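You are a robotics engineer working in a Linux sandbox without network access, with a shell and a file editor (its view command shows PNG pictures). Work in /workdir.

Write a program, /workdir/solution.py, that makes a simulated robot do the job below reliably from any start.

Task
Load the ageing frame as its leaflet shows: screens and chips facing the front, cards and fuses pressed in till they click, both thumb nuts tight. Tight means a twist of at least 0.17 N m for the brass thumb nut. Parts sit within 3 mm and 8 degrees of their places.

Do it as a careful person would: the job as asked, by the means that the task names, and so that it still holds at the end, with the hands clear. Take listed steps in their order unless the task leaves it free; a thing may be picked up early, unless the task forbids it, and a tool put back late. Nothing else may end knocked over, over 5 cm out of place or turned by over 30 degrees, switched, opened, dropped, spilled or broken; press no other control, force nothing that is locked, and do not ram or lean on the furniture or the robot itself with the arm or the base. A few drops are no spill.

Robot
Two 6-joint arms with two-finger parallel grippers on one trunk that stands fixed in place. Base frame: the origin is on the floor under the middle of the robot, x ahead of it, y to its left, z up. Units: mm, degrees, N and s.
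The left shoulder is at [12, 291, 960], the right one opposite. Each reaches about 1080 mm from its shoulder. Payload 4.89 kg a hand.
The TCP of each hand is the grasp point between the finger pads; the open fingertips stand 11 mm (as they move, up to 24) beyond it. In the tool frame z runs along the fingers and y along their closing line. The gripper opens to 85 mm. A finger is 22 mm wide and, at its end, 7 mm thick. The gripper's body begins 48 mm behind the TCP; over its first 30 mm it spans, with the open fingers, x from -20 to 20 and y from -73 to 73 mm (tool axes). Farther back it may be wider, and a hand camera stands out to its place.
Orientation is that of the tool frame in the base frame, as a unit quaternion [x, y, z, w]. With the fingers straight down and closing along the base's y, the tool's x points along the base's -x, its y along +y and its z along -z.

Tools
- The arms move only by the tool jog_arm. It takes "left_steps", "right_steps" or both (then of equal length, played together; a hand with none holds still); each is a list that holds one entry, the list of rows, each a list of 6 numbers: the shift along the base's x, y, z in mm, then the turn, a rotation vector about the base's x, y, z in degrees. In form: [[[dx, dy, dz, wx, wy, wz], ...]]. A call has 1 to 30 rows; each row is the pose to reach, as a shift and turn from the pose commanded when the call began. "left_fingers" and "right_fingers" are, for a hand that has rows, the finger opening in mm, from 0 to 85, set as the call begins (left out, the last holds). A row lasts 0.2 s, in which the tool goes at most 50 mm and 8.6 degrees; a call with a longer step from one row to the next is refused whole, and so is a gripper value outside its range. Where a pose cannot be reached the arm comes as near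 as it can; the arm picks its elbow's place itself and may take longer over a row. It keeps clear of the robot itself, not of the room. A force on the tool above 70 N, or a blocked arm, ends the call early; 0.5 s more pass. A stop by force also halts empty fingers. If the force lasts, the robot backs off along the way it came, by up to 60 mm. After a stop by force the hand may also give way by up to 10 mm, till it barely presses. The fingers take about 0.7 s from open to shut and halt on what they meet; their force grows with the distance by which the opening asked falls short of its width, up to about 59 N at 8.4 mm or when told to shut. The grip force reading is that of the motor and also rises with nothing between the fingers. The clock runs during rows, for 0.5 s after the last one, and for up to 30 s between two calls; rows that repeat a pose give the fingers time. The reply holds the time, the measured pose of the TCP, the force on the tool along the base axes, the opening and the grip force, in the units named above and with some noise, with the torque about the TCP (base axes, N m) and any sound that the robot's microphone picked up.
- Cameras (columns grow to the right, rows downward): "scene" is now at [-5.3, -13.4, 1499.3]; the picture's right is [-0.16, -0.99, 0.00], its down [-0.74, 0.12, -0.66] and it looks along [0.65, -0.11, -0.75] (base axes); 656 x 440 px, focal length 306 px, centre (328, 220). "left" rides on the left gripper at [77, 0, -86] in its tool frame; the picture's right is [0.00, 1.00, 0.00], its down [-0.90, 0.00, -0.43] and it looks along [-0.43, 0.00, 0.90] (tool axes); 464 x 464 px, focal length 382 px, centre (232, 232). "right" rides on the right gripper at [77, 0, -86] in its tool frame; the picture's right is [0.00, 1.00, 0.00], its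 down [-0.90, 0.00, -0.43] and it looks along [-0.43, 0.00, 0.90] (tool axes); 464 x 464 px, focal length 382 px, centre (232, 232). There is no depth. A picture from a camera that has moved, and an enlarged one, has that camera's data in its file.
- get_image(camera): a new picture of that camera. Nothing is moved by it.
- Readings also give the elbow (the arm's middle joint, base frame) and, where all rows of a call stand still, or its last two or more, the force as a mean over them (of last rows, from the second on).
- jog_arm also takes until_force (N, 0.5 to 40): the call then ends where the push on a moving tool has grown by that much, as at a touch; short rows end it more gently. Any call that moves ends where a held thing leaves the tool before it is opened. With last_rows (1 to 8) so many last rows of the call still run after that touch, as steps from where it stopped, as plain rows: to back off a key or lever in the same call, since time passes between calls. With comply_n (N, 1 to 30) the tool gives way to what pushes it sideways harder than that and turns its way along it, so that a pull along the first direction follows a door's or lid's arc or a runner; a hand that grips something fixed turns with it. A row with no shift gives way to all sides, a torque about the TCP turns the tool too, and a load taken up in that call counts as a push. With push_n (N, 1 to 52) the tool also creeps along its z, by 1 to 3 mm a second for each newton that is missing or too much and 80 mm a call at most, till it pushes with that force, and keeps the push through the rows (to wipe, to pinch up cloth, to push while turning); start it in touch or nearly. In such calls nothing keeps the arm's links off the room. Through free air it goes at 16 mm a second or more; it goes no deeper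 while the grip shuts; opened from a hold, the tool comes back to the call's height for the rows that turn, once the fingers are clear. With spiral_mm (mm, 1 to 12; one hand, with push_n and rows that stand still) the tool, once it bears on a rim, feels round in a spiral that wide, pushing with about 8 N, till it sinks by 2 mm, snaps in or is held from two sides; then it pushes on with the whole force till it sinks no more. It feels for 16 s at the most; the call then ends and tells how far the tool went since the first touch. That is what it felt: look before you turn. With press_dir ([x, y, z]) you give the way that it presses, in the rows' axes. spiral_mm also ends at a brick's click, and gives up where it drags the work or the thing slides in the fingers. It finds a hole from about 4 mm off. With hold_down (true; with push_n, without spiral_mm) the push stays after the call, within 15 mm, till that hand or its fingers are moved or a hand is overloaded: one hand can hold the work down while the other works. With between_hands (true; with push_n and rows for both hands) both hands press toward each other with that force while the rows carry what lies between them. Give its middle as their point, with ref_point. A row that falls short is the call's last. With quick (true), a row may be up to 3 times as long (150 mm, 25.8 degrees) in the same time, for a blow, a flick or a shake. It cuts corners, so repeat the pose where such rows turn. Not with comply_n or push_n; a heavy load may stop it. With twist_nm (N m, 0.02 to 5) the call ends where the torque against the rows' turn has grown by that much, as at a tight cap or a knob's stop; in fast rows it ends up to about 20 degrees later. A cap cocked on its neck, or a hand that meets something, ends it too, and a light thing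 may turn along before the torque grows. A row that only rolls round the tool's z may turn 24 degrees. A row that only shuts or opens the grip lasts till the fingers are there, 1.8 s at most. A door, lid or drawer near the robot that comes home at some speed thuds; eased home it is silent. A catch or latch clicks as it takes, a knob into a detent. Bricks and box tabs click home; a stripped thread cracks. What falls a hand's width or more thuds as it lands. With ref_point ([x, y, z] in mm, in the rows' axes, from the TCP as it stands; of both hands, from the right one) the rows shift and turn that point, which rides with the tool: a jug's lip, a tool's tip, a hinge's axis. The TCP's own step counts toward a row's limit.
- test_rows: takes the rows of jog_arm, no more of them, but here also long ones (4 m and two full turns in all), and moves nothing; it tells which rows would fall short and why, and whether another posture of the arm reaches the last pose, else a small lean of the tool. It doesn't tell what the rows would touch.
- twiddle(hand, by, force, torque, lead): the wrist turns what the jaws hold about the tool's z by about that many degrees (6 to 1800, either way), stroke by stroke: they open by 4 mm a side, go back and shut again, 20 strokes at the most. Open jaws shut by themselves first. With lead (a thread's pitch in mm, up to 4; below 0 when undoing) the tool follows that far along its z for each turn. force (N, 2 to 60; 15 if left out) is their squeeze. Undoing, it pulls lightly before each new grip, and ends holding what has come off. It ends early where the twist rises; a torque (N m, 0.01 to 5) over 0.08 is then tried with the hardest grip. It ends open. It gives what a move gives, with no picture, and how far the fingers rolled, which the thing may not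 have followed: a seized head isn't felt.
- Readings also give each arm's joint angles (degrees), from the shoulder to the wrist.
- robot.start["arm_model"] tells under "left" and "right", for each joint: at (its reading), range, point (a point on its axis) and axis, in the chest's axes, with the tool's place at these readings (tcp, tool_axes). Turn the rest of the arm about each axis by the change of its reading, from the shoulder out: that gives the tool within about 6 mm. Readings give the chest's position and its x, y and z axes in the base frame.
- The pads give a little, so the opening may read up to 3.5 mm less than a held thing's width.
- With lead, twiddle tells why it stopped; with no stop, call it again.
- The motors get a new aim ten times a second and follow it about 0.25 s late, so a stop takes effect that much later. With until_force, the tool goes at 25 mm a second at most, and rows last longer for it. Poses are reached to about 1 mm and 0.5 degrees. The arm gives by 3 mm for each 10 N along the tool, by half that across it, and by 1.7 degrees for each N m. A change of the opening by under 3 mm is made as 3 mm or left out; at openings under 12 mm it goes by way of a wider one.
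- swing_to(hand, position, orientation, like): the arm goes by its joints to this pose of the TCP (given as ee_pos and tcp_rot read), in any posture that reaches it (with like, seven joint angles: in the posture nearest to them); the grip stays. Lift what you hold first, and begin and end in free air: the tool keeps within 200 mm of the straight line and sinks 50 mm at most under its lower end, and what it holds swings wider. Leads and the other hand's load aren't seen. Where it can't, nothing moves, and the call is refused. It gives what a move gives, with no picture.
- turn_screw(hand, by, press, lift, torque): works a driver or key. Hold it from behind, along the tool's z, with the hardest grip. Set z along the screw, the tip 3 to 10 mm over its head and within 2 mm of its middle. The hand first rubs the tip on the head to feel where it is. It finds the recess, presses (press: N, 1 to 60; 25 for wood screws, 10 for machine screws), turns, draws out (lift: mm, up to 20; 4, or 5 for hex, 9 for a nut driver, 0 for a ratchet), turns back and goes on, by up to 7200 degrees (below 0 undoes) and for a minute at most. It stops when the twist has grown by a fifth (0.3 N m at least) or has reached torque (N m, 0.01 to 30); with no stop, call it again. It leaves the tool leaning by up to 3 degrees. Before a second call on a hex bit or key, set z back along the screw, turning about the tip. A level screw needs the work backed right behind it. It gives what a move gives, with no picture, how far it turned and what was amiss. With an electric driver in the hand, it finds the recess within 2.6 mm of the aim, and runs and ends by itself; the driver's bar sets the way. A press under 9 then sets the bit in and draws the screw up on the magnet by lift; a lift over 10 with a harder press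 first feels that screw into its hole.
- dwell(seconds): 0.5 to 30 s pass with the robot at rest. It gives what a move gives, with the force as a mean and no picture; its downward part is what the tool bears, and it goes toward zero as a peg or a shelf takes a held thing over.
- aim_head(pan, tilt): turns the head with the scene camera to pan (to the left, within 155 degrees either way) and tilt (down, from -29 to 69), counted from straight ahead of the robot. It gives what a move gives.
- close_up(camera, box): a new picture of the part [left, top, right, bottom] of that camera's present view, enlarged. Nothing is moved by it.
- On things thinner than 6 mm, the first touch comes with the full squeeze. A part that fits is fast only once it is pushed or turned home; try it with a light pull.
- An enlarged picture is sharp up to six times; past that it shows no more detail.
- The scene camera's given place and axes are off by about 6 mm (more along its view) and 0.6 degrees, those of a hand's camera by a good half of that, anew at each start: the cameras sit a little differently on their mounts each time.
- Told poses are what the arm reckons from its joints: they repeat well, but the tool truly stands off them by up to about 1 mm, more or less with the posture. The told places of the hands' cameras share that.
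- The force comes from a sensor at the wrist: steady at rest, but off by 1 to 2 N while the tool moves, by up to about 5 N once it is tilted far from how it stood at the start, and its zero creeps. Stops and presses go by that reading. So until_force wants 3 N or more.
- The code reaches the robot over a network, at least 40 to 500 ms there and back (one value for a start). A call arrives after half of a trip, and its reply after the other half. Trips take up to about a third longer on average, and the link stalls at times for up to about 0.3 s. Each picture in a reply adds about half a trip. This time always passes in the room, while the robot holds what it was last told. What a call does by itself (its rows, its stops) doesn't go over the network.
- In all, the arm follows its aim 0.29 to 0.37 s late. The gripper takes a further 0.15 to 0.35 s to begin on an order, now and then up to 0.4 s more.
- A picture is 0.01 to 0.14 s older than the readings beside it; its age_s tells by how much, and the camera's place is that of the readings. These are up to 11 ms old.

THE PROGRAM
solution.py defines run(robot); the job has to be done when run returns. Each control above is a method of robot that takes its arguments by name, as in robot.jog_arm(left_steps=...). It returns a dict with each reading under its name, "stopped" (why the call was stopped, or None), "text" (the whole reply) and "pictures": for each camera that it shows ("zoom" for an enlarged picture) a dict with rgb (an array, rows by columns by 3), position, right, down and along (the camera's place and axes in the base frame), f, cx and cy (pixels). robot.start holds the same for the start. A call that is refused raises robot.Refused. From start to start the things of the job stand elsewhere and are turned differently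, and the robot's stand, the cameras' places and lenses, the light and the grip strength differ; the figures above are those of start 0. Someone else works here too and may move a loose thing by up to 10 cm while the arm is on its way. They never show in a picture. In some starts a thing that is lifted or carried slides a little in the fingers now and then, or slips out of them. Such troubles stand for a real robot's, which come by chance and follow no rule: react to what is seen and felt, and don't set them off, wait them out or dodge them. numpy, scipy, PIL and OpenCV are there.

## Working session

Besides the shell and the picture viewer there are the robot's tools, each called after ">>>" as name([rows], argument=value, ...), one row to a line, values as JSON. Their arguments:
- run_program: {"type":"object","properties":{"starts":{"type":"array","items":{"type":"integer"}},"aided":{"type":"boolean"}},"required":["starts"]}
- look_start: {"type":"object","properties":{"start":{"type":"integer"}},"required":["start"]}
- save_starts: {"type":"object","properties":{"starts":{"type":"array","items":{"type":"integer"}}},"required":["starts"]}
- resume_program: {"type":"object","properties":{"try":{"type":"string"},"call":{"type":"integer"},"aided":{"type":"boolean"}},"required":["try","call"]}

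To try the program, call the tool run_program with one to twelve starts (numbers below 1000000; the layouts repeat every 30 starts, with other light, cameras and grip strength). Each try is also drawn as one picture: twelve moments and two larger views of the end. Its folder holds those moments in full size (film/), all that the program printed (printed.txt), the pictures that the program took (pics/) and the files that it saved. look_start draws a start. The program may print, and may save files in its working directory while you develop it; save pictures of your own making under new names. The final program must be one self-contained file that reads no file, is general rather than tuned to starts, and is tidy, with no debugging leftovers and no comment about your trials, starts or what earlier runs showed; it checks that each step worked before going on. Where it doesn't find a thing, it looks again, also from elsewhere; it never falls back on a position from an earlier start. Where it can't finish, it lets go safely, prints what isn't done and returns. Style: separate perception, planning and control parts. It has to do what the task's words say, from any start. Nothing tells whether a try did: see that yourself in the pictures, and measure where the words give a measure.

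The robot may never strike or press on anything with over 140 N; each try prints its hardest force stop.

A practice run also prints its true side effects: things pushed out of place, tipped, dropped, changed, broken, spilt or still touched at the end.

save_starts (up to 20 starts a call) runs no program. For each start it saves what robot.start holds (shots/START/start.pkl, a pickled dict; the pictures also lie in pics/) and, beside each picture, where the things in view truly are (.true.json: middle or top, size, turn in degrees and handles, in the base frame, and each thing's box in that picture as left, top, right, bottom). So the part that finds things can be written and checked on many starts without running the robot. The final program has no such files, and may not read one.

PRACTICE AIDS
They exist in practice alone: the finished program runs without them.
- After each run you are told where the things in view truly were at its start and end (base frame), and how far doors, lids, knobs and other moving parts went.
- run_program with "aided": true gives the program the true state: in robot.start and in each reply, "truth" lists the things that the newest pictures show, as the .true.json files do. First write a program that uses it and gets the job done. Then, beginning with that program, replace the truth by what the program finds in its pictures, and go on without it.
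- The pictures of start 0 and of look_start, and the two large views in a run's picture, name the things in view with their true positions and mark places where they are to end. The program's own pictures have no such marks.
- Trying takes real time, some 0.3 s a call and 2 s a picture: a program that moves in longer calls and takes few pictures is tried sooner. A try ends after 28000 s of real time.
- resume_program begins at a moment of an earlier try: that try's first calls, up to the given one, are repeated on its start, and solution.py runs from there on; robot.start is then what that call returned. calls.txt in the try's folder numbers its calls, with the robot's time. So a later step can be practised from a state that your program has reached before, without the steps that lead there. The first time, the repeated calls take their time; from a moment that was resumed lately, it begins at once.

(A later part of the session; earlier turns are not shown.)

```bash
cd /workdir && cat src/57_planner.py src/74_station.py
```

```text
class Move:
    """One part's trip in one hand: to its seat, or, where seat is None, to a rest on the way."""

    def __init__(self, thing, arm, grip, target, seat, cost):
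        self.thing, self.arm, self.grip, self.target, self.seat, self.cost = thing, arm, grip, target, seat, cost


class Planner:
    """Chooses the arm, the grip and the rests for a part. Of the arms it needs only their kinematic chains."""

    RELAY_COST, SECOND_ARM_COST, FAILURE_COST, MAKESHIFT_COST = 6.0, 4.0, 4.0, 36.0

    def __init__(self, bench, arms):
        self.bench, self.arms = bench, arms

    def holding_cost(self, arm, grip, pose, obstacles):
        """How awkward it is to hold a part at a pose with a grip; infinite where it is out of reach or too tight."""
        tool = pose @ grip.pose
        lean = 180.0 - tilt_of(tool)
        if lean > 62 or abs(tool[2, 1]) > 0.6:
            return np.inf
        hand = hand_solids(grip.opening)
        if clearance(carried(tool, finger_solids(grip.width) + hand), obstacles, 1.0) < 0.3:
            return np.inf
        way = [solid for height in (3, 15, 35) for solid in carried(over(tool, height), hand)]
        gap = clearance(way, obstacles, 3.0)
        joints = arm.chain.solve(tool) if gap > 0.5 else None
        if joints is None or arm.chain.solve(raised(tool, 35), relaxed=True) is None:
            return np.inf
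        if clearance(arm.chain.solids(joints), obstacles, 5.0) < 5.0:
            return np.inf
        camera_low = max(-tool[2, 0], 0.0)
        return lean / 12 + 3 * camera_low + (3.0 - gap) + max(0.0, 25 - joints[2]) / 12 + abs(joints[5]) / 400

    def seating_cost(self, arm, grip, seat, pose, obstacles):
        """The same at a seat. A hard push wants the tool upright."""
        return self.holding_cost(arm, grip, pose, obstacles) + seat.clicks * (180.0 - tilt_of(pose @ grip.pose)) / 3

    def holds(self, thing):
        """Each arm with each grip, and what that choice costs by itself."""
        return [(arm, grip, grip.cost + k * self.SECOND_ARM_COST + self.FAILURE_COST * thing.failed.count(grip))
                for k, arm in enumerate(self.arms) for grip in GRIPS[thing.kind]]

    def direct_move(self, things, seat):
        """The cheapest way to bring one of these parts to a seat in one go, or None."""
        best, least = None, np.inf
        for thing in things:
            obstacles = self.bench.obstacles([thing], unknown=True)
            for arm, grip, cost in self.holds(thing):
                cost += len(thing.failed)
                if cost + (180.0 - tilt_of(thing.pose @ grip.pose)) / 12 >= least:
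                    continue
                cost += self.holding_cost(arm, grip, thing.pose, obstacles)
                for target in seat.poses(self.bench.frame) if cost < least else ():
                    total = cost + self.seating_cost(arm, grip, seat, target, obstacles)
                    if total < least:
                        best, least = Move(thing, arm, grip, target, seat, total), total
        return best

    def open_spots(self):
        """Places where a fuse can be laid down with room all round: on the frame, or else in front of it."""
        bench = self.bench
        spots = ([bench.frame @ shift(x, -45) for x in (60, -60, 0)]
                 + [bench.ground @ shift(x, -145) for x in (90, 30, -30, -90)])
        parts = [solid for thing in bench.things for solid in thing.solids()]
        return [spot for spot in spots if clearance([carry(spot, block(0, 0, 50, 36, (0, 9)))], parts) > 0][:3]

    def rests(self, thing):
        """Poses in which a part can be put down, to be taken again another way."""
        bench, kind = self.bench, thing.kind
        poses = [pose for held, pose in bench.holders if kind in CARDS and held in (kind, PATTERN_CARD)]
        if kind is FUSE:
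            lying = shift(z=2.6) @ turn(X * 90.0) @ shift(*-kind.middle)
            poses += [spot @ turn(Z * yaw) @ lying for spot in self.open_spots() for yaw in (0, 45, -45)]
            if bench.fuse_rack is not None:
                poses += [bench.fuse_rack @ shift(0, y, FUSE_IN_HOLDER) @ turn(Z * spin)
                          for y in FUSE_HOLDERS for spin in FACES]
        if kind in (CRADLE, BAR, NUT):
            poses += [bench.ground @ shift(x, y) @ turn(Z * yaw)
                      for x, y in ((0, -140), (-90, -140), (90, -140), (-210, 70), (-210, 130), (0, 145))
                      for yaw in (0, 90, 180, -90)]
        others = [solid for other in bench.things if other is not thing for solid in other.solids()]
        fixed = bench.obstacles([thing], unknown=True)
        return [pose for pose in poses if clearance(carried(pose, kind.bulk), others, 5.0) >= 5.0
                and (stands_in_holder(kind, pose)
                     or clearance(carried(raised(pose, 1.0), kind.bulk), fixed, 1.0) > 0.5)]

    def relayed_move(self, thing, seat):
        """The first move of the cheapest way to a seat by one or two rests, or None."""
        obstacles, holds = self.bench.obstacles([thing], unknown=True), self.holds(thing)
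        seats = seat.poses(self.bench.frame)
        poses = [thing.pose] + self.rests(thing)
        costs = np.array([[self.holding_cost(arm, grip, pose, obstacles) for arm, grip, _ in holds] for pose in poses]
                         + [[self.seating_cost(arm, grip, seat, pose, obstacles) for arm, grip, _ in holds]
                            for pose in seats])
        legs = costs[:, None] + costs[None] + [cost for _, _, cost in holds]
        to_go = legs.min(2)[:, -len(seats):].min(1)
        to_go = np.minimum(to_go, (legs.min(2) + to_go + self.RELAY_COST).min(1))
        totals = (legs[0] + to_go[:, None] + self.RELAY_COST + len(thing.failed))[1:-len(seats)]
        if not totals.size or totals.min() == np.inf:
            return None
        rest, hold = np.unravel_index(totals.argmin(), totals.shape)
        return Move(thing, *holds[hold][:2], poses[1 + rest], None, totals.min())

    def makeshift_move(self, thing):
        """A move that lifts a lying fuse out of a tight spot, in any grip that holds, and lays it down in the open."""
        bench = self.bench
        obstacles = bench.obstacles([thing], unknown=True)
        offers = (pinch for pinch in pinches(thing, bench.height, obstacles)
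                  if all(length(step_between(pinch.pose, other.pose) * (1, 1, 1, 0.2, 0.2, 0.2)) > 4 for other in thing.failed))
        moves = []
        for pinch, arm in itertools.product(itertools.islice(offers, 60), self.arms):
            cost = pinch.cost + self.holding_cost(arm, pinch, thing.pose, obstacles) / 4 + self.arms.index(arm)
            lowest = np.concatenate(thing.solids() + carried(thing.pose @ pinch.pose, finger_solids(pinch.opening)))[:, 2].min()
            for spot, yaw in itertools.product(self.open_spots(), (0, 60, -60)) if cost < np.inf else ():
                target = spot @ placed(0.5 * Z, yaw - yaw_of(spot)) @ shift(*-thing.middle[:2], -lowest) @ thing.pose
                if (clearance(carried(target, thing.kind.bulk), obstacles, 1.0) > 0.3
                        and self.holding_cost(arm, pinch, target, obstacles) < np.inf):
                    moves.append(Move(thing, arm, pinch, target, None, cost))
                    break
        return min(moves, key=lambda move: move.cost, default=None)

    def plan(self, seat):
        """The next move toward filling a seat, or None."""
        things = self.bench.loose(seat.kind)
        best = self.direct_move(things, seat)
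        if best is None or best.cost > 2 * self.RELAY_COST + 4:
            moves = [best] + [self.relayed_move(thing, seat) for thing in things]
            best = min((move for move in moves if move), key=lambda move: move.cost, default=None)
        if seat.kind is FUSE and (best is None or best.cost > self.MAKESHIFT_COST):
            moves = (self.makeshift_move(thing) for thing in things if thing.lies and thing.studied)
            best = next((move for move in moves if move), best)
        return best

    def is_free(self, arm, pose, opening):
        """Whether a hand can stand at a pose with room to spare."""
        joints = arm.chain.solve(pose, relaxed=True)
        return joints is not None and clearance(carried(pose, hand_solids(opening)) + arm.chain.solids(joints),
                                                self.bench.obstacles(unknown=True), 8.0) >= 8.0

    def sighting(self, arm, tool, kind):
        """Pose near a grip, and opening, from which the hand's camera sees the part well."""
        back = 190 if kind is BAR else 55
        aside = shift(*carry(self.bench.frame, -45 * Y) - self.bench.frame[:3, 3]) if kind is DISPLAY else np.eye(4)
        for distance, rise in ((back, 0), (back, 20), (55, 20), (45, 40), (20, 60), (0, 60), (0, 90)):
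            pose = aside @ raised(hover_pose(tool, distance), rise)
            if self.is_free(arm, pose, WIDE_OPEN):
                return pose, WIDE_OPEN
        return over(tool, 35), None

    def lookouts(self, point, distance, spins, camera_seats):
        """Arms and poses from which a hand's camera looks at a point, the handiest first."""
        for arm, lean, spin in itertools.product(self.arms, (0, 15, 30), spins):
            pose = viewpoint(arm.chain, camera_seats[arm], point, yaw_of(self.bench.frame) + spin, lean, distance)
            if self.is_free(arm, pose, WIDE_OPEN):
                yield arm, pose

    def press_grip(self, arm, thing, spots):
        """The handiest way to set the shut fingers on a part's top at each of these spots, or None."""
        obstacles = self.bench.obstacles([thing], unknown=True)
        grips = [Grip((0, 0, 0), spin, lean, -11 * np.sin(np.radians(abs(lean))), 0, 0)
                 for spin in FACES + EDGES for lean in LEANS[:5]]
        costs = [sum(self.holding_cost(arm, grip, spot, obstacles) for spot in spots) for grip in grips]
        return grips[int(np.argmin(costs))] if min(costs) < np.inf else None
class Station:
    """The robot at the bench: it takes its hands about, and keeps what is known of the bench up to date."""

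    def __init__(self, robot):
        self.link = Link(robot)
        self.arms = [Arm(self.link, side) for side in ("right", "left")]
        self.scene = Camera(self.link, "scene", self.arms)
        self.cameras = {arm: Camera(self.link, arm.side, self.arms, arm) for arm in self.arms}
        self.bench = self.planner = None

    def travel(self, arm, pose, opening=None, load=(), but=(), stride=45.0):
        """Takes a hand to a pose, over whatever is in the way; a load is carried low. Tells whether it arrived."""
        carrying = hand_solids(arm.width) + list(load) + ([] if opening is None else hand_solids(opening))
        obstacles = self.bench.obstacles(but, unknown=True) if self.bench else []
        route = find_route(arm.chain, arm.pose, pose, carrying, obstacles, BENCH_HEIGHT + (0 if load else 70))
        if route is None:
            log('NO ROUTE', arm.side, pose[:3, 3])  #dev
            return False
        up, across, down = paced(route[0], 20.0), paced(route[1], stride), paced(route[2], 20.0)
        if opening and clearance(carried(arm.pose, hand_solids(opening)), obstacles) < 10 and opening > arm.width + 3:
            return arm.follow(up) and arm.follow(across + across[-1:] + down, opening)
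        return arm.follow(up + up[-1:] + across + across[-1:] + down, opening)

    def park(self, arms):
        for arm in arms:
            pose = shift(380, np.copysign(400, arm.chain.points[0, 1]), 1100) @ FINGERS_DOWN
            if length(step_between(arm.pose, pose)) > 10 and not self.travel(arm, pose):
                arm.move(raised(arm.pose, 80), 15)
                self.travel(arm, pose)

    def call_up(self, arm):
        """Makes an arm ready for work, with the other one out of its way."""
        self.park([other for other in self.arms if other is not arm])
        if self.cameras[arm].mount is None:
            fit = self.calibrate(arm, self.socket_views(arm), (1, 1, 0.7, 0.15))
            arm.bias = self.bench.frame @ inverse(fit.pose)

    def socket_views(self, arm):
        """Pictures of the frame's sockets from several sides."""
        camera, frame, views = self.cameras[arm], self.bench.frame, []
        for x, spin, least_lean, distance in ((-70, 0, 0, 200), (80, 0, 0, 200), (6, 90, 0, 250), (6, 180, 25, 210),
                                              (-70, 180, 0, 200), (80, 180, 0, 200)):
            for lean in range(least_lean, 41, 10):
                pose = viewpoint(arm.chain, camera.seat, carry(frame, (x, 43, 0)), yaw_of(frame) + spin, lean, distance)
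                if arm.chain.solve(pose) is not None and self.travel(arm, pose, WIDE_OPEN):
                    views.append(camera.look())
                    break
        return views

    def calibrate(self, arm, views, frame_spread):
        """Finds the place of an arm's camera, and the frame as that arm reckons."""
        hiding = carried(self.bench.frame, STUDS) + [solid for thing in self.bench.things for solid in thing.solids()]
        fit, self.cameras[arm].mount = calibrate_on_frame(views, self.bench.frame, frame_spread, (4, 0.5), hiding)
        log('calibrated', arm.side, fit.pose[:3, 3], yaw_of(fit.pose), fit.values, fit.support)  #dev
        return fit

    def feel_top(self, arm, spot):
        """Height of a surface, by a light touch with the shut fingers; None if it isn't near where it was seen."""
        tool = spot @ FINGERS_DOWN @ shift(z=-tip_reach(0))
        if not self.travel(arm, raised(tool, 40), 0):
            return None
        arm.set_fingers(0)
        touched = arm.feel(raised(tool, 6), 4, 4.0) or arm.feel(raised(tool, -4), 4, 1.0)
        if touched:
            arm.press(6)
        off = arm.pose[2, 3] - tool[2, 3]
        log('feel top', touched, off)  #dev
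        arm.move(raised(arm.pose, 30), 8)
        return spot[2, 3] + off if touched and abs(off) < 2.5 else None

    def set_up(self):
        """Finds the frame, first with the scene camera and then with a hand's, and calibrates both on it."""
        self.park(self.arms)
        view = self.scene.look()
        frame, score = find_frame([view], view.on_plane(view.centre, BENCH_HEIGHT + FRAME_HEIGHT), 399,
                                  range(-90, 91, 3), 3.0)
        view = self.scene.look(carry(frame, FRAME_BODY), 1.25)
        rough, score = find_frame([view], frame[:3, 3], 24, yaw_of(frame) + np.arange(-4, 4.1), 1.5)
        log('frame', rough[:3, 3], yaw_of(rough), score)  #dev
        if score < 0.5:
            raise Trouble("the frame wasn't found")
        self.bench = bench = Bench(rough)
        self.planner = Planner(bench, self.arms)
        views = self.socket_views(self.arms[0])
        bench.frame, _ = find_frame(views, rough[:3, 3], 39, yaw_of(rough) + np.arange(-2, 2.1), 1.5)
        fit = self.calibrate(self.arms[0], views, (10, 10, 3, 1.5))
        if fit.support < 0.6:
            raise Trouble("the frame's sockets weren't made out")
        bench.frame = fit.pose
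        top = self.feel_top(self.arms[0], bench.frame @ shift(0, -45))
        if top is not None:
            bench.frame = raised(bench.frame, top - bench.frame[2, 3])
            bench.frame = self.calibrate(self.arms[0], views, (3, 3, 0.05, 1.0)).pose
        apart = (bench.frame - rough)[:3, 3] @ view.told[:3, :3]
        _, self.scene.mount = calibrate_on_frame([view], bench.frame, (0.01,) * 4, (6, 0.6),
                                                 carried(bench.frame, STUDS), apart)

    def survey(self):
        """Finds the loose parts anew with the scene camera, and those that it misses with a hand's."""
        self.park(self.arms)
        bench = self.bench
        view = self.scene.look(carry(bench.ground, bench.AREA), tiles=2)
        if bench.leaflet is None:
            bench.leaflet = find_leaflet(view, bench)
        bench.update(view, [kind for kind in KINDS if kind is not FUSE])
        if bench.fuse_rack is None:
            self.locate_fuse_rack(view)
        bench.update(view, [FUSE])
        self.search()
        bench.surveyed = True

    def locate_fuse_rack(self, view):
        """Looks closely at the places where the scene camera shows something like the fuses' rack."""
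        bench = self.bench
        for rough in fuse_rack_candidates(view, bench):
            views = []
            for spins in ((0, 180), (90, -90)):
                camera = self.look_at(rough[:3, 3], 230, spins)
                if camera:
                    views.append(camera.look())
            fit, holders = refine_fuse_rack(views, rough, bench.obstacles())
            log('rack', bench.local(fit.pose[:3, 3]), fit.values, fit.support, holders)  #dev
            if fit.support + 0.1 * holders > 1.0:
                bench.fuse_rack = fit.pose
                return

    def look_at(self, point, distance, spins=(0, 90, -90, 180)):
        """Brings a hand's camera to bear on a point, and gives that camera, or None."""
        seats = {arm: camera.seat for arm, camera in self.cameras.items()}
        for arm, pose in self.planner.lookouts(point, distance, spins, seats):
            self.call_up(arm)
            if self.travel(arm, pose, WIDE_OPEN):
                return self.cameras[arm]
        return None

    def search(self):
        """Looks over the bench with a hand's camera till no part is missing."""
        bench = self.bench
        spots = sorted(carry(bench.ground, box((-260, -20, 220), (-110, 110), [0])),
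                       key=lambda spot: length(spot - bench.last_loss))
        for spins, spot in itertools.product(((0, 90, -90, 180), (180, -90, 90)), spots):
            if not bench.missing():
                break
            log('search', [kind.name for kind in bench.missing()], bench.local(spot))  #dev
            camera = self.look_at(spot, 380, spins)
            if camera:
                bench.update(camera.look(tiles=2), bench.missing())

    def inspect(self, camera, thing):
        """Takes a close picture of a part and corrects its pose by it. Tells whether it was there."""
        bench, kind = self.bench, thing.kind
        view = camera.look(surroundings(thing, 16))
        hiding = bench.obstacles([thing])
        fit = resting_pose([view], kind, thing.pose, hiding)
        together = None
        if thing.views and fit.support > 0.4 and length(carry(fit.pose, kind.middle) - thing.middle) < 4:
            together = resting_pose([view] + thing.views, kind, fit.pose, hiding)
        if together and together.support > 0.8 * fit.support:
            fit = together
        elif thing.views:
            thing.views, thing.studied = [], False
        log('inspect', kind.name, len(thing.views), show(self, fit.pose), 'moved', step_between(thing.pose, fit.pose), fit.support, fit.count)  #dev
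        if fit.support < 0.5:
            bench.lose(thing)
            bench.update(camera.look(tiles=2))
            return False
        thing.pose = bench.settled(kind, fit.pose)
        if thing.lies:
            thing.views = (thing.views + [view])[:2]
        bench.note_holder(thing)
        return True

    def study(self, thing):
        """Looks at a lying part from two sides, since it may lean on something."""
        for spins in ((0, 180), (90, -90)):
            camera = self.look_at(thing.middle, 200, spins)
            if camera and not self.inspect(camera, thing):
                return
        thing.studied = True

    def check_seat(self, camera, thing):
        """Fits a part, in a new close picture, near the pose where it should sit."""
        return seated_pose(camera.look(surroundings(thing, 16)), thing.kind, thing.pose, self.bench.obstacles([thing]))

    def review(self, seats):
        """Looks the filled seats over, closely where there is a doubt. Empties those whose part is out of place."""
        bench = self.bench
        self.park(self.arms)
        overview = self.scene.look(carry(bench.frame, block(0, 0, *2 * np.array(FRAME_HALF), (0, 70))), 1.1)
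        for seat in seats:
            thing = seat.thing
            fit = seated_pose(overview, thing.kind, thing.pose, bench.obstacles([thing]))
            log('review', seat.name, step_between(thing.pose, fit.pose), fit.support, fit.count, bench.agreement(overview, thing))  #dev
            for spins in ((0, 180), (90, -90), (180, 0)):
                if fit.support > 0.45 and sits_at(thing.pose, fit.pose):
                    break
                camera = self.look_at(thing.middle, 220, spins)
                if camera:
                    fit = self.check_seat(camera, thing)
                    log('  closely', step_between(thing.pose, fit.pose), fit.support, fit.count)  #dev
            if fit.count > 20 and not (fit.support > 0.45 and sits_at(thing.pose, fit.pose)):
                print(f"{seat.name}: it is out of place")
                seat.thing = None
                bench.lose(thing)
```

```bash
cd /workdir && cat src/76_trip.py src/80_job.py
```

```text
class Mishap(Exception):
    """A move went wrong, or doesn't suit any more; the job looks again and plans anew."""


class Trip:
    """Carries out one move: takes the part, brings it to its target and leaves it there."""

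    TIGHT = 0.25
    FUSE_CREEP = 0.6
    RETRY_SHIFTS = ((0, 0), (0.7, 0), (0, 0), (0, 0.9), (0, -0.9), (-0.9, 0))

    def __init__(self, station, move):
        self.station, self.bench, self.planner = station, station.bench, station.planner
        self.thing, self.kind, self.arm, self.grip = move.thing, move.thing.kind, move.arm, move.grip
        self.target, self.seat = move.target, move.seat
        self.camera = station.cameras[self.arm]
        self.held = None

    def run(self):
        self.station.call_up(self.arm)
        self.sight()
        origin = self.thing.pose
        try:
            self.take()
            if self.seat and self.set_in():
                self.let_go()
                self.confirm()
            elif self.seat or not self.put_down(self.target):
                self.put_down(origin)
                self.fail("it didn't go in")
        finally:
            if self.held is not None:
                self.abandon()

    def fail(self, reason):
        self.thing.failed.append(self.grip)
        raise Mishap(reason)

    def go_to_sighting(self, pose):
        place, opening = self.planner.sighting(self.arm, pose @ self.grip.pose, self.kind)
        return self.station.travel(self.arm, place, opening or self.grip.opening)

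    def sight(self):
        """Looks at the part from near its grip, and makes sure that the grip still suits."""
        if not self.go_to_sighting(self.thing.pose):
            self.fail("there is no way to it")
        if not self.station.inspect(self.camera, self.thing):
            raise Mishap("it isn't there any more")
        obstacles = self.bench.obstacles([self.thing], unknown=True)
        pose = raised(self.thing.pose, 0.8 * self.grip.by_touch)
        if self.planner.holding_cost(self.arm, self.grip, pose, obstacles) == np.inf:
            raise Mishap("the grip doesn't suit")

    def take(self):
        arm, grip, thing = self.arm, self.grip, self.thing
        tool = thing.pose @ grip.pose
        if not self.station.travel(arm, over(tool, 30), grip.opening):
            self.fail("there is no way to it")
        arm.settle(over(tool, 30))
        thing.views = []
        for height, stride in ((6, 4.0), (-2.5 * grip.by_touch, 1.0)):
            if arm.feel(over(arm.pose, over(tool, height)[2, 3] - arm.pose[2, 3]), 4, stride):
                break
        short = arm.pose[2, 3] - tool[2, 3]
        gripped = short < 1.5 and grip.least_width < arm.set_fingers(0) < grip.width + 2.0
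        slack = inverse(arm.pose) @ tool
        log('take', short, arm.width, slack[:3, 3], rotvec_of(slack))  #dev
        if not gripped:
            self.let_go()
            thing.studied = False
            self.fail("the fingers didn't get hold of it")
        self.held = nudge(np.r_[slack[:3, 3], rotvec_of(slack)] * (1, 0, 1, 0, 1, 0)) @ inverse(grip.pose)
        self.lift(14)

    @property
    def part(self):
        """The held part's pose."""
        return self.arm.pose @ self.held

    def height_over(self, pose):
        return self.part[2, 3] - pose[2, 3]

    def lift(self, height):
        self.arm.ease()
        self.arm.move(raised(self.arm.pose, height), 4)
        self.check_hold()

    def check_hold(self):
        if self.arm.width < self.grip.least_width:
            self.thing.pose = self.part
            self.bench.lose(self.thing)
            self.held = None
            self.arm.ease()
            self.arm.move(raised(self.arm.pose, 40), 10, self.grip.opening)
            raise Mishap("it slipped out of the fingers")

    def hover_height(self, pose, entry):
        """The least height over a pose at which the hand and the part have room to move sideways."""
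        solids = hand_solids(self.arm.width) + carried(self.held, self.kind.bulk)
        obstacles = self.bench.obstacles([self.thing])
        for height in entry + np.arange(8, 60, 6):
            if clearance(carried(raised(pose, height) @ inverse(self.held), solids), obstacles) >= 6.0:
                return height
        return entry + 8

    def bring(self, pose, height):
        """Carries the part to a height over a pose. Tells whether it arrived."""
        tool = raised(pose, height) @ inverse(self.held)
        arrived = (length(step_between(self.arm.pose, tool)) < 6
                   or self.station.travel(self.arm, tool, stride=35, load=carried(self.held, self.kind.bulk),
                                          but=[self.thing]))
        self.check_hold()
        return arrived

    def look_in_hand(self):
        """Measures how the part sits in the fingers. Gives the hand's picture."""
        arm, thing = self.arm, self.thing
        thing.pose = self.part
        points = surroundings(thing, 14)
        views = [self.camera.look(points), self.station.scene.look(points, 1.3)]
        fit = held_pose(views, self.kind, arm.pose, self.held, self.grip.width, self.bench.obstacles([thing]))
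        log('in hand', fit.values, fit.support, fit.count, 'truth', truth_off(self.station, thing))  #dev
        if fit.support > 0.4:
            thing.pose, self.held = fit.pose, inverse(arm.pose) @ fit.pose
        return views[0]

    def approach(self, pose, entry):
        """Lines the part up over a pose and lowers it till it touches. Tells whether it got there."""
        arm, bench = self.arm, self.bench
        hover = self.hover_height(pose, entry)
        if not self.bring(pose, hover):
            return False
        view = self.look_in_hand()
        if self.kind is FUSE or self.kind in CARDS:
            frame = frame_as_seen(view, bench.frame, [each for thing in bench.things for each in thing.solids()])
            log('frame as seen', frame.values, frame.support, frame.count)  #dev
            if frame.support > 0.7 and frame.count > 40:
                pose = frame.pose @ inverse(bench.frame) @ pose
        arm.settle(raised(pose, hover) @ inverse(self.held))
        log('above', show(self.station, self.part))  #dev
        for height, stride in ((entry + 2.5, 3.0), (-3.0, 1.0)):
            if arm.feel(raised(arm.pose, height - self.height_over(pose)), 4, stride):
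                break
        log('contact', show(self.station, self.part))  #dev
        self.check_hold()
        return True

    def back_out(self, pose, entry):
        self.lift(max(self.hover_height(pose, entry) - self.height_over(pose), 3.0))

    def lies_at(self, pose, height):
        """Whether a new look shows the held part in line with a pose, and no higher over it than this."""
        self.look_in_hand()
        off = step_between(pose, self.part)
        log('lies at', off)  #dev
        return length(off[:2]) < 2.5 and -2.5 < off[2] < height and length(off[3:]) < 6.0

    @property
    def clicked(self):
        return self.station.link.clicked

    def set_in(self):
        """Brings the part home in its seat. Tells whether it went in.

        Under the hard push that a fuse needs the hand creeps away from the shoulder, so it starts a little short.
        """
        drive = self.push_in if self.seat.clicks else self.screw_down if self.kind is NUT else self.slip_in
        inward = -turn(Z * self.arm.chain.bearing(self.target[:3, 3]))[:3, :2]
        self.station.link.clicked = False
        for aside in np.add(self.RETRY_SHIFTS, (self.FUSE_CREEP * (self.kind is FUSE), 0)):
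            if self.approach(shift(*inward @ aside) @ self.target, self.seat.entry):
                if drive(self.target, self.seat.entry):
                    return True
            self.back_out(self.target, self.seat.entry)
        return False

    def push_in(self, pose, entry):
        """Pushes a card or a fuse into its socket. Tells whether it is in, with or without its click."""
        arm = self.arm
        for force, highest in ((12, entry + 3.0), (26, entry + 0.3), (40, entry)):
            if not self.clicked and self.height_over(pose) < highest:
                arm.shove(force, self.height_over(pose))
                log('push', force, show(self.station, self.part))  #dev
        arm.ease()
        log('eased', show(self.station, self.part))  #dev
        self.check_hold()
        return self.clicked or (self.height_over(pose) < entry - 2.5 and self.lies_at(pose, entry - 2.5))

    def find_opening(self, pose, entry):
        """If the part bears on the rim of its hole or slot: pushes lightly, and then feels round for it."""
        for options in ({}, {"spiral_mm": 2.5}):
            if entry - 2.5 < self.height_over(pose) < entry + 3.0:
                self.arm.press(10, **options)
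                self.arm.ease()
                log('opening', options, show(self.station, self.part))  #dev
                self.check_hold()

    def slip_in(self, pose, entry):
        """Lets a part down onto its pins or into its slot. Tells whether it is down."""
        self.find_opening(pose, entry)
        if self.height_over(pose) > 1.5:
            self.arm.feel(raised(self.arm.pose, -3 - self.height_over(pose)), 8, 1.0)
            log('deeper', show(self.station, self.part))  #dev
            self.check_hold()
        return self.lies_at(pose, 2.0)

    def screw_down(self, pose, entry):
        """Runs a nut down its stud. Tells whether it is tight; if it isn't, it is in the fingers again."""
        arm = self.arm
        self.find_opening(pose, entry)
        height = self.height_over(pose)
        if height > entry - 2.5:
            return False
        for _ in range(6):
            reply = arm.twiddle(1800, self.TIGHT, THREAD_PITCH)
            height = max(height - THREAD_PITCH * reply["fingers rolled"] / 360, 0.0)
            log('twiddle', reply['stopped'], height, show(self.station, self.part))  #dev
            if "torque asked for" in (reply["stopped"] or "") and height < 2.5:
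                return True
            if self.height_over(pose) > height + 1.5:
                arm.feel(raised(arm.pose, height - self.height_over(pose)), 5, 2.0)
        for _ in range(4):
            arm.twiddle(-1800, 2 * self.TIGHT, -THREAD_PITCH)
            if arm.width < self.grip.width + 2.5:
                return False
        self.let_go()
        raise Trouble("a thumb nut neither tightens nor comes off")

    def put_down(self, pose):
        """Leaves the part at a rest, or where it came from. Tells whether it did."""
        entry = (6.6 if self.kind is FUSE else 8.0) if stands_in_holder(self.kind, pose) else 0.0
        for _ in range(3):
            if self.approach(pose, max(entry, 4.0)) and (self.slip_in(pose, entry) if entry else True):
                self.thing.pose = self.bench.settled(self.kind, self.part)
                self.thing.studied = self.height_over(pose) < 1.5 and not self.seat
                if isinstance(self.grip, Pinch):
                    self.thing.pose, self.thing.studied = self.bench.laid_flat(self.kind, self.part), False
                self.thing.failed = []
                self.let_go()
                return True
            self.back_out(pose, entry)
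        return False

    def abandon(self):
        """Sets the part down on whatever is under it."""
        self.arm.ease()
        self.arm.feel(raised(self.arm.pose, self.bench.height - 2 - self.part[2, 3]), 5, 3.0)
        self.thing.pose, self.thing.studied = self.part, False
        self.let_go()

    def let_go(self):
        self.arm.ease()
        self.arm.set_fingers(self.grip.opening)
        self.held = None
        self.arm.move(over(self.arm.pose, 25), 6)

    def press_home(self):
        """Presses on the part's top with the shut fingers till it clicks. Tells whether it is home."""
        arm, pose = self.arm, self.thing.pose @ shift(z=self.kind.height)
        grip = self.planner.press_grip(arm, self.thing, [pose])
        if grip is None or not self.station.travel(arm, raised(pose, 20) @ grip.pose, 0):
            return False
        arm.settle(raised(pose, 15) @ grip.pose)
        home = (self.target @ shift(z=self.kind.height) @ grip.pose)[2, 3]
        if arm.feel(raised(arm.pose, home - 2 - arm.pose[2, 3]), 5, 1.5):
            for force in (26, 40, 40):
                if not self.clicked:
                    arm.shove(force, 5.0)
            arm.ease()
        proud = arm.pose[2, 3] - home
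        log('pressed home', self.clicked, proud)  #dev
        arm.move(raised(arm.pose, 25), 6)
        return self.clicked or abs(proud) < 1.0

    def confirm(self):
        """Looks whether the part sits in its seat, and presses it home if it hasn't clicked yet."""
        thing = self.thing
        thing.pose = self.target
        self.go_to_sighting(self.target)
        fit = self.station.check_seat(self.camera, thing)
        off = step_between(self.target, fit.pose)
        log('seated', show(self.station, fit.pose), fit.support, truth_near(self.station, thing))  #dev
        unclicked = self.seat.clicks and not self.clicked
        if fit.support < (0.72 if unclicked else 0.45):
            self.bench.lose(thing)
            raise Mishap("it isn't in its seat")
        thing.pose = fit.pose
        if not (sits_at(raised(self.target, off[2]), fit.pose) and self.press_home() if unclicked
                else sits_at(self.target, fit.pose)):
            self.fail("it doesn't sit right")
        thing.pose, thing.fitted, self.seat.thing = self.target, True, thing
# ======================================================================================================
# The job
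# ======================================================================================================

class Job:
    MOVES_PER_SEAT, ROUNDS = 20, 3

    def __init__(self, robot):
        self.station = Station(robot)
        self.seats = leaflet_steps()

    def next_move(self, seat):
        """Plans the next move for a seat, after a new look at the bench if a part is missing or nothing suits."""
        station = self.station
        for second_look in (False, True):
            if second_look or (station.bench.missing() and not station.bench.surveyed):
                station.survey()
            move = station.planner.plan(seat)
            doubtful = [move.thing] if move else station.bench.loose(seat.kind)
            for thing in doubtful:
                if thing.lies and not thing.studied:
                    station.study(thing)
                    return None
            if move:
                return move
        raise Trouble(f"no part for {seat.name} was found within reach")

    def fill(self, seat):
        for _ in range(self.MOVES_PER_SEAT):
            dump_state(self)  #dev
            move = self.next_move(seat)
            dump_state(self)  #dev
            try:
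                if move:
                    log('MOVE', seat.name, 'seat' if move.seat else ('rest', show(self.station, move.target)), move.arm.side, move.grip.label, move.cost, 'from', show(self.station, move.thing.pose))  #dev
                    Trip(self.station, move).run()
            except Mishap as mishap:
                print(f"{seat.name}: {mishap}")
                log('MISHAP', seat.name, str(mishap))  #dev
            if seat.thing:
                return
        raise Trouble(f"{seat.name} couldn't be fitted")

    def run(self):
        try:
            if self.station.bench is None:
                self.station.set_up()
            for _ in range(self.ROUNDS):
                for seat in self.seats:
                    if not seat.thing:
                        self.fill(seat)
                self.station.review(self.seats)
                if all(seat.thing for seat in self.seats):
                    break
        finally:
            self.station.park(self.station.arms)


def run(robot):
    robot = Logged(robot)  #dev
    job = Job(robot)
    try:
        job.run()
    except (Trouble, robot.Refused) as trouble:
        print(f"Stopped: {trouble}")
        log('STOPPED', str(trouble))  #dev
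    undone = [seat.name for seat in job.seats if not seat.thing]
    print("Not done: " + ", ".join(undone) if undone else "The frame is loaded.")
```

```bash
cd /workdir && cat src/70_control.py; cat off.py; cat tmp/drop.py; cat dev_wrap.py
```

```text
# ======================================================================================================
# Control
# ======================================================================================================

class Trouble(Exception):
    """Something that the job can't get past."""


class Link:
    """The robot's controls, with its newest readings. clicked tells that a catch was heard to take, and still holds."""

    def __init__(self, robot):
        self.robot, self.readings = robot, dict(robot.start)
        self.clicked = False

    def call(self, control, **arguments):
        reply = getattr(self.robot, control)(**arguments)
        self.readings.update(reply)
        heard = " ".join(line for line in reply["text"].splitlines() if line.startswith("heard"))
        for sound in re.findall("snap|click|pop", heard):
            self.clicked = sound != "pop"
        return reply


class Arm:
    """One arm. bias corrects its told poses, so that both arms agree on where the frame is."""

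    RUN_UP = np.array([3.0, 3.0, 3.0, 1.2, 1.2, 1.2])

    def __init__(self, link, side):
        self.link, self.side = link, side
        self.chain = Chain(link.readings, side)
        self.bias = np.eye(4)
        self.bumps = 0

    def reading(self, name):
        return np.array(self.link.readings[f"{self.side}_{name}"], float)

    @property
    def pose(self):
        pose = shift(*self.reading("ee_pos"))
        pose[:3, :3] = Rotation.from_quat(self.reading("tcp_rot")).as_matrix()
        return self.bias @ pose

    @property
    def width(self):
        return float(self.reading("grip_width"))

    def solids(self):
        joints = self.reading("joint angles")[self.chain.used]
        return carried(self.pose, hand_solids(self.width)) + self.chain.solids(joints)

    def play(self, poses, opening=None, **options):
        """Runs through poses, one row each, and gives the last reply."""
        if opening is not None:
            options[f"{self.side}_fingers"] = round(float(np.clip(opening, 0, WIDE_OPEN)), 1)
        origin = self.pose
        for first in range(0, len(poses), 30):
            part = poses[first:first + 30]
            rows = [step_between(origin, pose).round(3).tolist() for pose in part]
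            reply = self.link.call("jog_arm", **{f"{self.side}_steps": [rows]}, **options)
            origin = part[-1]
            if reply["stopped"] or length(step_between(self.pose, origin)) > 20:
                break
        return reply

    def follow(self, poses, opening=None):
        """Runs through poses in free air. Tells whether it arrived."""
        reply = self.play(poses + poses[-1:], opening)
        self.bumps += bool(reply["stopped"])
        if reply["stopped"] and self.bumps > 3:
            raise Trouble("the arm keeps running into something")
        return not reply["stopped"] and length(step_between(self.pose, poses[-1])) < 5.0

    def move(self, pose, stride, opening=None):
        return self.follow(paced([self.pose, pose], stride), opening)

    def settle(self, pose):
        """Comes to a pose as exactly as it can.

        The arm skips or rounds very short steps, so it takes a run-up; and it stops with some scatter, so that later
        misses are made up for only in part.
        """
        for share in (1, 1 / 2, 1 / 3):
            aim = stepped(self.pose, share * step_between(self.pose, pose))
            self.follow(paced([self.pose, stepped(aim, self.RUN_UP)], 8.0) + [aim])
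            miss = step_between(self.pose, pose)
            log('settle', miss)  #dev
            if length(miss[:2]) < 0.3 and length(miss[3:]) < 0.4:
                break

    def feel(self, pose, force, stride):
        """Moves straight to a pose, but stops at a touch. Tells whether it was stopped."""
        return bool(self.play(paced([self.pose, pose], stride), until_force=force)["stopped"])

    def shove(self, force, travel):
        """Pushes straight down till the force is reached, on something that may give by so much.

        The arm gives more along the tool than across it, so its aim leans a little the way of the tool.
        """
        along = self.pose[:3, 2]
        way = -Z - 0.5 * along * along[2]
        self.feel(shift(*way / -way[2] * (max(travel, 0) + force / 2 + 4)) @ self.pose, force, force / 16)

    def press(self, force, **options):
        """Pushes straight down with a force. The push stays till ease is called."""
        self.play([self.pose] * 4, push_n=force, press_dir=[0, 0, -1], **options)

    def ease(self):
        """Takes a push back."""
        for _ in range(3):
            if self.reading("ft_force")[2] > 5.0:
                self.press(2)

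    def twiddle(self, by, torque, lead):
        return self.link.call("twiddle", hand=self.side, by=by, force=20, torque=torque, lead=lead)

    def set_fingers(self, opening):
        self.play([self.pose], opening)
        return self.width


class Camera:
    """The scene camera, or the one on an arm. mount corrects its told place."""

    def __init__(self, link, name, arms, arm=None):
        self.link, self.name, self.arms, self.arm = link, name, arms, arm
        self.whole = View(link.readings["pictures"][name])
        self.seat = inverse(arm.pose) @ self.whole.told if arm else self.whole.told
        self.mount = None

    def look(self, points=None, margin=1.0, tiles=1):
        """A new picture. With points it is enlarged round them; it may be put together from tiles x tiles."""
        pose = self.arm.pose @ self.seat if self.arm else self.seat
        size, zoom, middle = self.whole.size, 1.0, self.whole.centre
        if points is not None:
            pixels = self.whole.project(points, pose if self.mount is None else pose @ self.mount) + 0.5
            zoom = min(6.0 / tiles, float(np.min(size / (margin * np.ptp(pixels, axis=0) + 1))))
            middle = (pixels.min(0) + pixels.max(0)) / 2
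        if max(zoom, 1.0) * tiles < 1.15:
            picture = self.link.call("get_image", camera=self.name)["pictures"][self.name]
        else:
            extent = size / max(zoom, 1.0)
            corner = np.clip(middle - extent / 2, 0, size - extent)
            boxes = [np.r_[corner + extent * cell / tiles, corner + extent * np.add(cell, 1) / tiles]
                     for cell in itertools.product(range(tiles), repeat=2)]
            picture = stitched([self.link.call("close_up", camera=self.name, box=each.round(3).tolist())
                                ["pictures"]["zoom"] for each in boxes])
        return View(picture, self.mount, [solid for arm in self.arms for solid in arm.solids()],
                    self.arm.bias if self.arm else None)
"""exec(open('off.py').read()): the program's names plus replay helpers."""
import sys; sys.path.insert(0,'/workdir')
import build,replay,dev
exec(build.source()); DEV['echo']=True
Logged=lambda r,*a:r
VIEWS={}
_look=Camera.look
def _spy(self,*a,**k):
    v=_look(self,*a,**k); VIEWS[self.link.robot.dev.get('n')]=v; DEV['n']=self.link.robot.dev.get('n'); return v
Camera.look=_spy
class Still:
    """A robot that stands at one call of a logged try."""
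    def __init__(s,run): s.R=replay.replies(run); s.by={n:(name,kw,r) for n,name,kw,r in s.R}; s.start=replay.full(s.R[0][3]); s.dev={}
def view_at(still,job,n,cam,parts=1):
    for k in sorted(still.by):
        if k<=n: job.link.readings.update(still.by[k][2])
    ps=[replay.picture(list(still.by[k][2]['pictures'].values())[0]) for k in range(n-parts+1,n+1)]
    return View(stitched(ps) if parts>1 else ps[0],cam.mount,[s for a in job.arms for s in a.solids()])
def station_of(run):
    """The station after its set-up in a logged try, and that try's calls."""
    e=DEV['echo']; DEV['echo']=False
    job=Job(replay.Replay(run)); job.station.set_up(); job.station.survey(); DEV['echo']=e
    return job.station, Still(run)
def seen(st,S,n,cam='right',parts=1):
    return view_at(S,st,n,st.scene if cam=='scene' else [c for c in st.cameras.values() if c.name==cam][0],parts)
def at(st,six): return st.bench.frame@nudge(np.array(six,float))
def dry(st,verbose=True):
    """Plans the whole job on the bench as known, as if every move worked."""
    import time,copy
    out=[]
    for seat in leaflet_steps():
        for _ in range(5):
            t=time.time(); m=st.planner.plan(seat); t=time.time()-t
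            if m is None: print('  NONE',seat.name,[st.bench.local(x.middle).round() for x in st.bench.loose(seat.kind)]); break
            if verbose or not m.seat or m.cost>6: print(' ',seat.name,'seat' if m.seat else ('rest',show(st,m.target).round()),m.arm.side,_fmt(m.grip.label),round(m.cost,1),'from',st.bench.local(m.thing.middle).round(),f'{t:.1f}s')
            m.thing.pose=m.target
            if m.seat: m.thing.fitted=True; break
def job_at(run,n):
    """The job with the state dumped at or before call n of a logged try, and that try's calls."""
    S=Still(run); job=Job(S); load_state(job,run,n)
    for k in sorted(S.by):
        if k<=n: job.station.link.readings.update(S.by[k][2])
    return job,job.station,S
def held_cases(pattern='*'):
    import glob,pickle
    kinds={k.name:k for k in KINDS}
    for f in sorted(glob.glob(f'/workdir/tmp/held_{pattern}.pkl')):
        for c in pickle.load(open(f,'rb')):
            c['kind']=kinds[c['kind']]; yield c
def views_of(c): return [View(replay.picture(p),m,bl,bi) for p,m,bl,bi in c['views']]
def crop(v,solids_list,points,size=400,cue=None):
    px=v.project(points); mid=(px.min(0)+px.max(0))/2; half=max(np.ptp(px,axis=0).max()*.65,30); k=size/(2*half)
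    src=np.clip(v.rgb*min(3,150/np.percentile(v.rgb,70)),0,255) if cue is None else np.dstack([np.clip(cue*255,0,255)]*3)
    M=np.array([[k,0,size/2-k*mid[0]],[0,k,size/2-k*mid[1]]])
    im=cv2.warpAffine(src.astype(np.uint8),M,(size,size),flags=cv2.INTER_CUBIC)
    for solids,col in solids_list:
        for s in solids:
            cv2.polylines(im,[np.round((np.clip(v.hull(s)[1],-3000,3000)*k+M[:,2])*16).astype(np.int32)],True,col,1,cv2.LINE_AA,4)
    return im
def drop_cases(runs='026',kind=None):
    import glob,pickle
    kinds={k.name:k for k in KINDS}
    for r in runs.split(','):
        for f in sorted(glob.glob(f'/workdir/runs/{r}_start*/cases.pkl')):
            run=f.split('/')[-2].replace('_start',':')
            for c in pickle.load(open(f,'rb')):
                if kind is None or any(k in c['kind'] for k in kind.split(',')):
                    c['kind']=kinds[c['kind']]; c['run']=run; yield c
def drop_views(c):
    job,st,S=job_at(c['run'],c['state']); V=[]
    for n,cam in c['views']:
        v=seen(st,S,n,cam); b=st.arms[cam=='left'].bias; v.told=b@v.told; v.pose=b@v.pose; V.append(v)
    return job,st,S,V
def grid(ims,cols,name='tmp/a.png'):
    from PIL import Image
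    ims=list(ims); ims+=[ims[0]*0]*(-len(ims)%cols)
    Image.fromarray(np.vstack([np.hstack(ims[k:k+cols]) for k in range(0,len(ims),cols)])).save(name)
def label(im,text):
    cv2.putText(im,text,(3,13),cv2.FONT_HERSHEY_SIMPLEX,.45,(255,255,0),1,cv2.LINE_AA); return im
class Dropped(Exception): pass
def drop_one(job, rng, seat, thing):
    st = job.station
    move = st.planner.direct_move([thing], seat)
    if move is None: return False
    trip = Trip(st, move); arm = move.arm
    st.call_up(arm); trip.sight(); trip.take()
    follow = arm.follow
    def cutting(poses, opening=None):
        k = int(rng.integers(1, max(min(len(poses) - 3, 13), 2)))
        arm.play(poses[:k]); arm.play(poses[k:k + 3] + poses[k + 2:k + 3] * 3, arm.width + 9)
        log('DROP', thing.kind.name, k, show(st, trip.part))
        raise Dropped
    arm.follow = cutting
    try: trip.bring(move.target, trip.hover_height(move.target, seat.entry))
    except Dropped: pass
    del arm.follow
    thing.pose = trip.part; st.bench.lose(thing)
    arm.move(raised(arm.pose, 40), 10)
    return True
def run(robot):
    robot = Logged(robot); job = Job(robot); st = job.station
    rng = np.random.default_rng(int(robot.start['pictures']['scene']['rgb'].astype(int).sum()))
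    st.set_up(); st.survey(); b = st.bench; cases = []
    names = [rng.choice(['pattern', 'driver', 'driver', 'driver']), 'display', 'cradle', 'thumb', rng.choice(['fuse', 'fuse', 'clamp'])]
    for name in rng.permutation(names):
        seats = [s for s in job.seats if s.name.startswith(name)]; seat = seats[rng.integers(len(seats))]
        things = [t for t in b.loose(seat.kind) if not t.lies]
        if not things: continue
        thing = things[rng.integers(len(things))]
        try:
            if not drop_one(job, rng, seat, thing): continue
        except Mishap as m:
            log('MISHAP', m); continue
        st.park(st.arms); dump_state(job); n0 = DEV['n']
        st.scene.look(carry(b.ground, b.AREA), tiles=2); ns = DEV['n']
        word = seat.kind.name.split()[-1]; colour = seat.kind.name.split()[0]
        T = [t for t in st.link.readings['truth'] if word in t['name'] and (word != 'card' or colour in t['name'])]
        st.scene.look(); T = [t for t in st.link.readings['truth'] if word in t['name'] and (word != 'card' or colour in t['name'])]
        def apart(t): return min([length(np.array(t['centre']) - np.concatenate(k.solids()).mean(0)) for k in b.things if k.kind is seat.kind] + [999])
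        if not T: log('NOT SEEN'); continue
        t = max(T, key=apart); spot = np.array(t['centre']) + rng.normal(0, 5, 3); views = []
        for spin in (0, 90, 180, -90):
            cam = st.look_at(spot, 330 if seat.kind is BAR else 230, (spin,))
            if cam:
                r = {BAR: 170, CRADLE: 85, DISPLAY: 75, FUSE: 35, NUT: 35}.get(seat.kind, 55)
                cam.look(spot + r * np.r_[np.eye(3), -np.eye(3)]); views.append((DEV['n'], cam.name))
        dump_state(job)
        cases.append(dict(kind=seat.kind.name, state=DEV['n'], scene=ns, views=views, truth=t, spot=spot, loss=b.last_loss))
        pickle.dump(cases, open('cases.pkl', 'wb'))
import pickle, time, os, sys, traceback
np.set_printoptions(precision=2, suppress=True, linewidth=200)
DEV = {'n': 0, 't': 0.0, 'file': None, 'echo': False}
def _fmt(a):
    if isinstance(a, (float, np.floating)): return f'{a:.2f}'
    if isinstance(a, dict): return '{' + ', '.join(f'{k}:{_fmt(v)}' for k, v in a.items()) + '}'
    if isinstance(a, (list, tuple)): return '(' + ', '.join(_fmt(v) for v in a) + ')'
    return str(a)
def log(*a):
    line = f"[{DEV['n']} {DEV['t']:.0f}s] " + ' '.join(_fmt(x) for x in a)
    if DEV['echo']: print(line)
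    elif DEV['file']: DEV['file'].write(line + '\n'); DEV['file'].flush()
def _bare(r):
    r = dict(r); r['pictures'] = {k: {a: b for a, b in p.items() if a != 'rgb'} for k, p in (r.get('pictures') or {}).items()}
    return r
def show(station, p):
    q = inverse(station.bench.frame) @ p
    return np.r_[q[:3, 3], rotvec_of(q)]
def truth_near(station, thing):
    T = [t for t in station.link.readings.get('truth', []) if length(np.array(t['centre']) - thing.middle) < 32 and thing.kind.name.split()[-1] in t['name']]
    return [(station.bench.local(t['centre']), t['foot_top_z'], t['yaw'], t['tilt']) for t in T]
def truth_off(station, thing):
    k = thing.kind; pts = np.concatenate(k.bulk); mid = carry(thing.pose, (pts.min(0) + pts.max(0)) / 2)
    T = [t for t in station.link.readings.get('truth', []) if k.name.split()[-1] in t['name'] and length(np.array(t['centre']) - mid) < 22]
    return [(((np.array(t['centre']) - mid) @ thing.pose[:3, :3]).round(1), t['tilt'], round(tilt_of(thing.pose)), t['foot_top_z']) for t in T[:1]]
_SKIP = ('time_s', 'left_', 'right_', 'chest', 'head pan')
class Logged:
    def __init__(self, robot, first=0):
        self.robot, self.start, self.Refused = robot, robot.start, robot.Refused
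        DEV['n'] = first; DEV['file'] = open('log.txt', 'w'); self.out = open('replies.pkl', 'wb')
        pickle.dump((first, 'start', {}, _bare(robot.start)), self.out)
    def __getattr__(self, name):
        def call(**kw):
            try: r = getattr(self.robot, name)(**kw)
            except self.Refused as e:
                log('REFUSED', name, e); raise
            DEV['n'] += 1; DEV['t'] = r.get('time_s', DEV['t'])
            pickle.dump((DEV['n'], name, kw, _bare(r)), self.out); self.out.flush()
            words = ' | '.join(l for l in r['text'].splitlines() if l.strip() and not l.startswith(_SKIP) and 'joints allow' not in l).replace('the force on the tool changed by as much as was asked; the commanded pose now lies on the row\'s line, as far along as the tool got', 'touch')
            if name not in ('get_image', 'close_up'):
                side = kw.get('hand') or ('left' if 'left_steps' in kw else 'right')
                opts = {k: v for k, v in kw.items() if not k.endswith('_steps')}
                rows = kw.get(side + '_steps', [[]])[0]
                log('  >', name, side[0], len(rows), opts, np.array(r[side + '_ee_pos']), 'F', np.array(r[side + '_ft_force']), 'M', np.array(r[side + '_moment']), 'w', r[side + '_grip_width'], 'g', r[side + '_gripper_force'], words[:400])
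            return r
        return call
def dump_state(job):
    st, b = job.station, job.station.bench
    if not DEV['file'] or b is None: return
    state = dict(frame=b.frame, rack=b.fuse_rack, leaflet=b.leaflet, holders=[(k.name, p) for k, p in b.holders], surveyed=b.surveyed,
                 things=[(t.kind.name, t.pose, t.fitted, t.studied) for t in b.things],
                 seats=[None if s.thing is None else b.things.index(s.thing) for s in job.seats],
                 cams=[(c.mount, c.seat) for c in [st.scene] + list(st.cameras.values())], bias=[a.bias for a in st.arms])
    with open('states.pkl', 'ab') as f: pickle.dump((DEV['n'], state), f)
def states_of(run):
    import glob
    r, _, s = str(run).partition(':'); out = {}
    with open(glob.glob(f'/workdir/runs/{int(r):03d}_start{s or "*"}')[0] + '/states.pkl', 'rb') as f:
        while True:
            try: n, state = pickle.load(f); out[n] = state
            except EOFError: return out
def load_state(job, run, n):
    states = states_of(run); state = states[max(k for k in states if k <= n)]
    st = job.station; kinds = {k.name: k for k in KINDS}
    b = st.bench = Bench(state['frame']); st.planner = Planner(b, st.arms)
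    b.fuse_rack, b.leaflet, b.surveyed = state['rack'], state['leaflet'], state['surveyed']
    b.holders = [(kinds[k], p) for k, p in state['holders']]
    for k, p, fitted, studied in state['things']:
        t = Thing(kinds[k], p); t.fitted, t.studied = fitted, studied; b.things.append(t)
    for s, k in zip(job.seats, state['seats']): s.thing = None if k is None else b.things[k]
    for c, (mount, seat) in zip([st.scene] + list(st.cameras.values()), state['cams']): c.mount, c.seat = mount, seat
    for a, bias in zip(st.arms, state['bias']): a.bias = bias
def resumed(robot, run, n):
    import glob, json
    from PIL import Image
    r, _, s = str(run).partition(':'); folder = glob.glob(f'/workdir/runs/{int(r):03d}_start{s or "*"}')[0]
    first = pickle.load(open(folder + '/replies.pkl', 'rb'))[3]
    start = dict(first)
    with open(folder + '/replies.pkl', 'rb') as f:
        while True:
            k, _, _, rep = pickle.load(f); start.update(rep)
            if k >= n: break
    start.update({k: v for k, v in robot.start.items() if k not in ('pictures', 'arm_model')})
    start['pictures'] = {k: dict(p, rgb=np.full((440, 656, 3) if k == 'scene' else (464, 464, 3), 128, np.uint8)) for k, p in first['pictures'].items()}
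    robot = Logged(robot, n); robot.start = start
    job = Job(robot); load_state(job, run, n)
    return job
```

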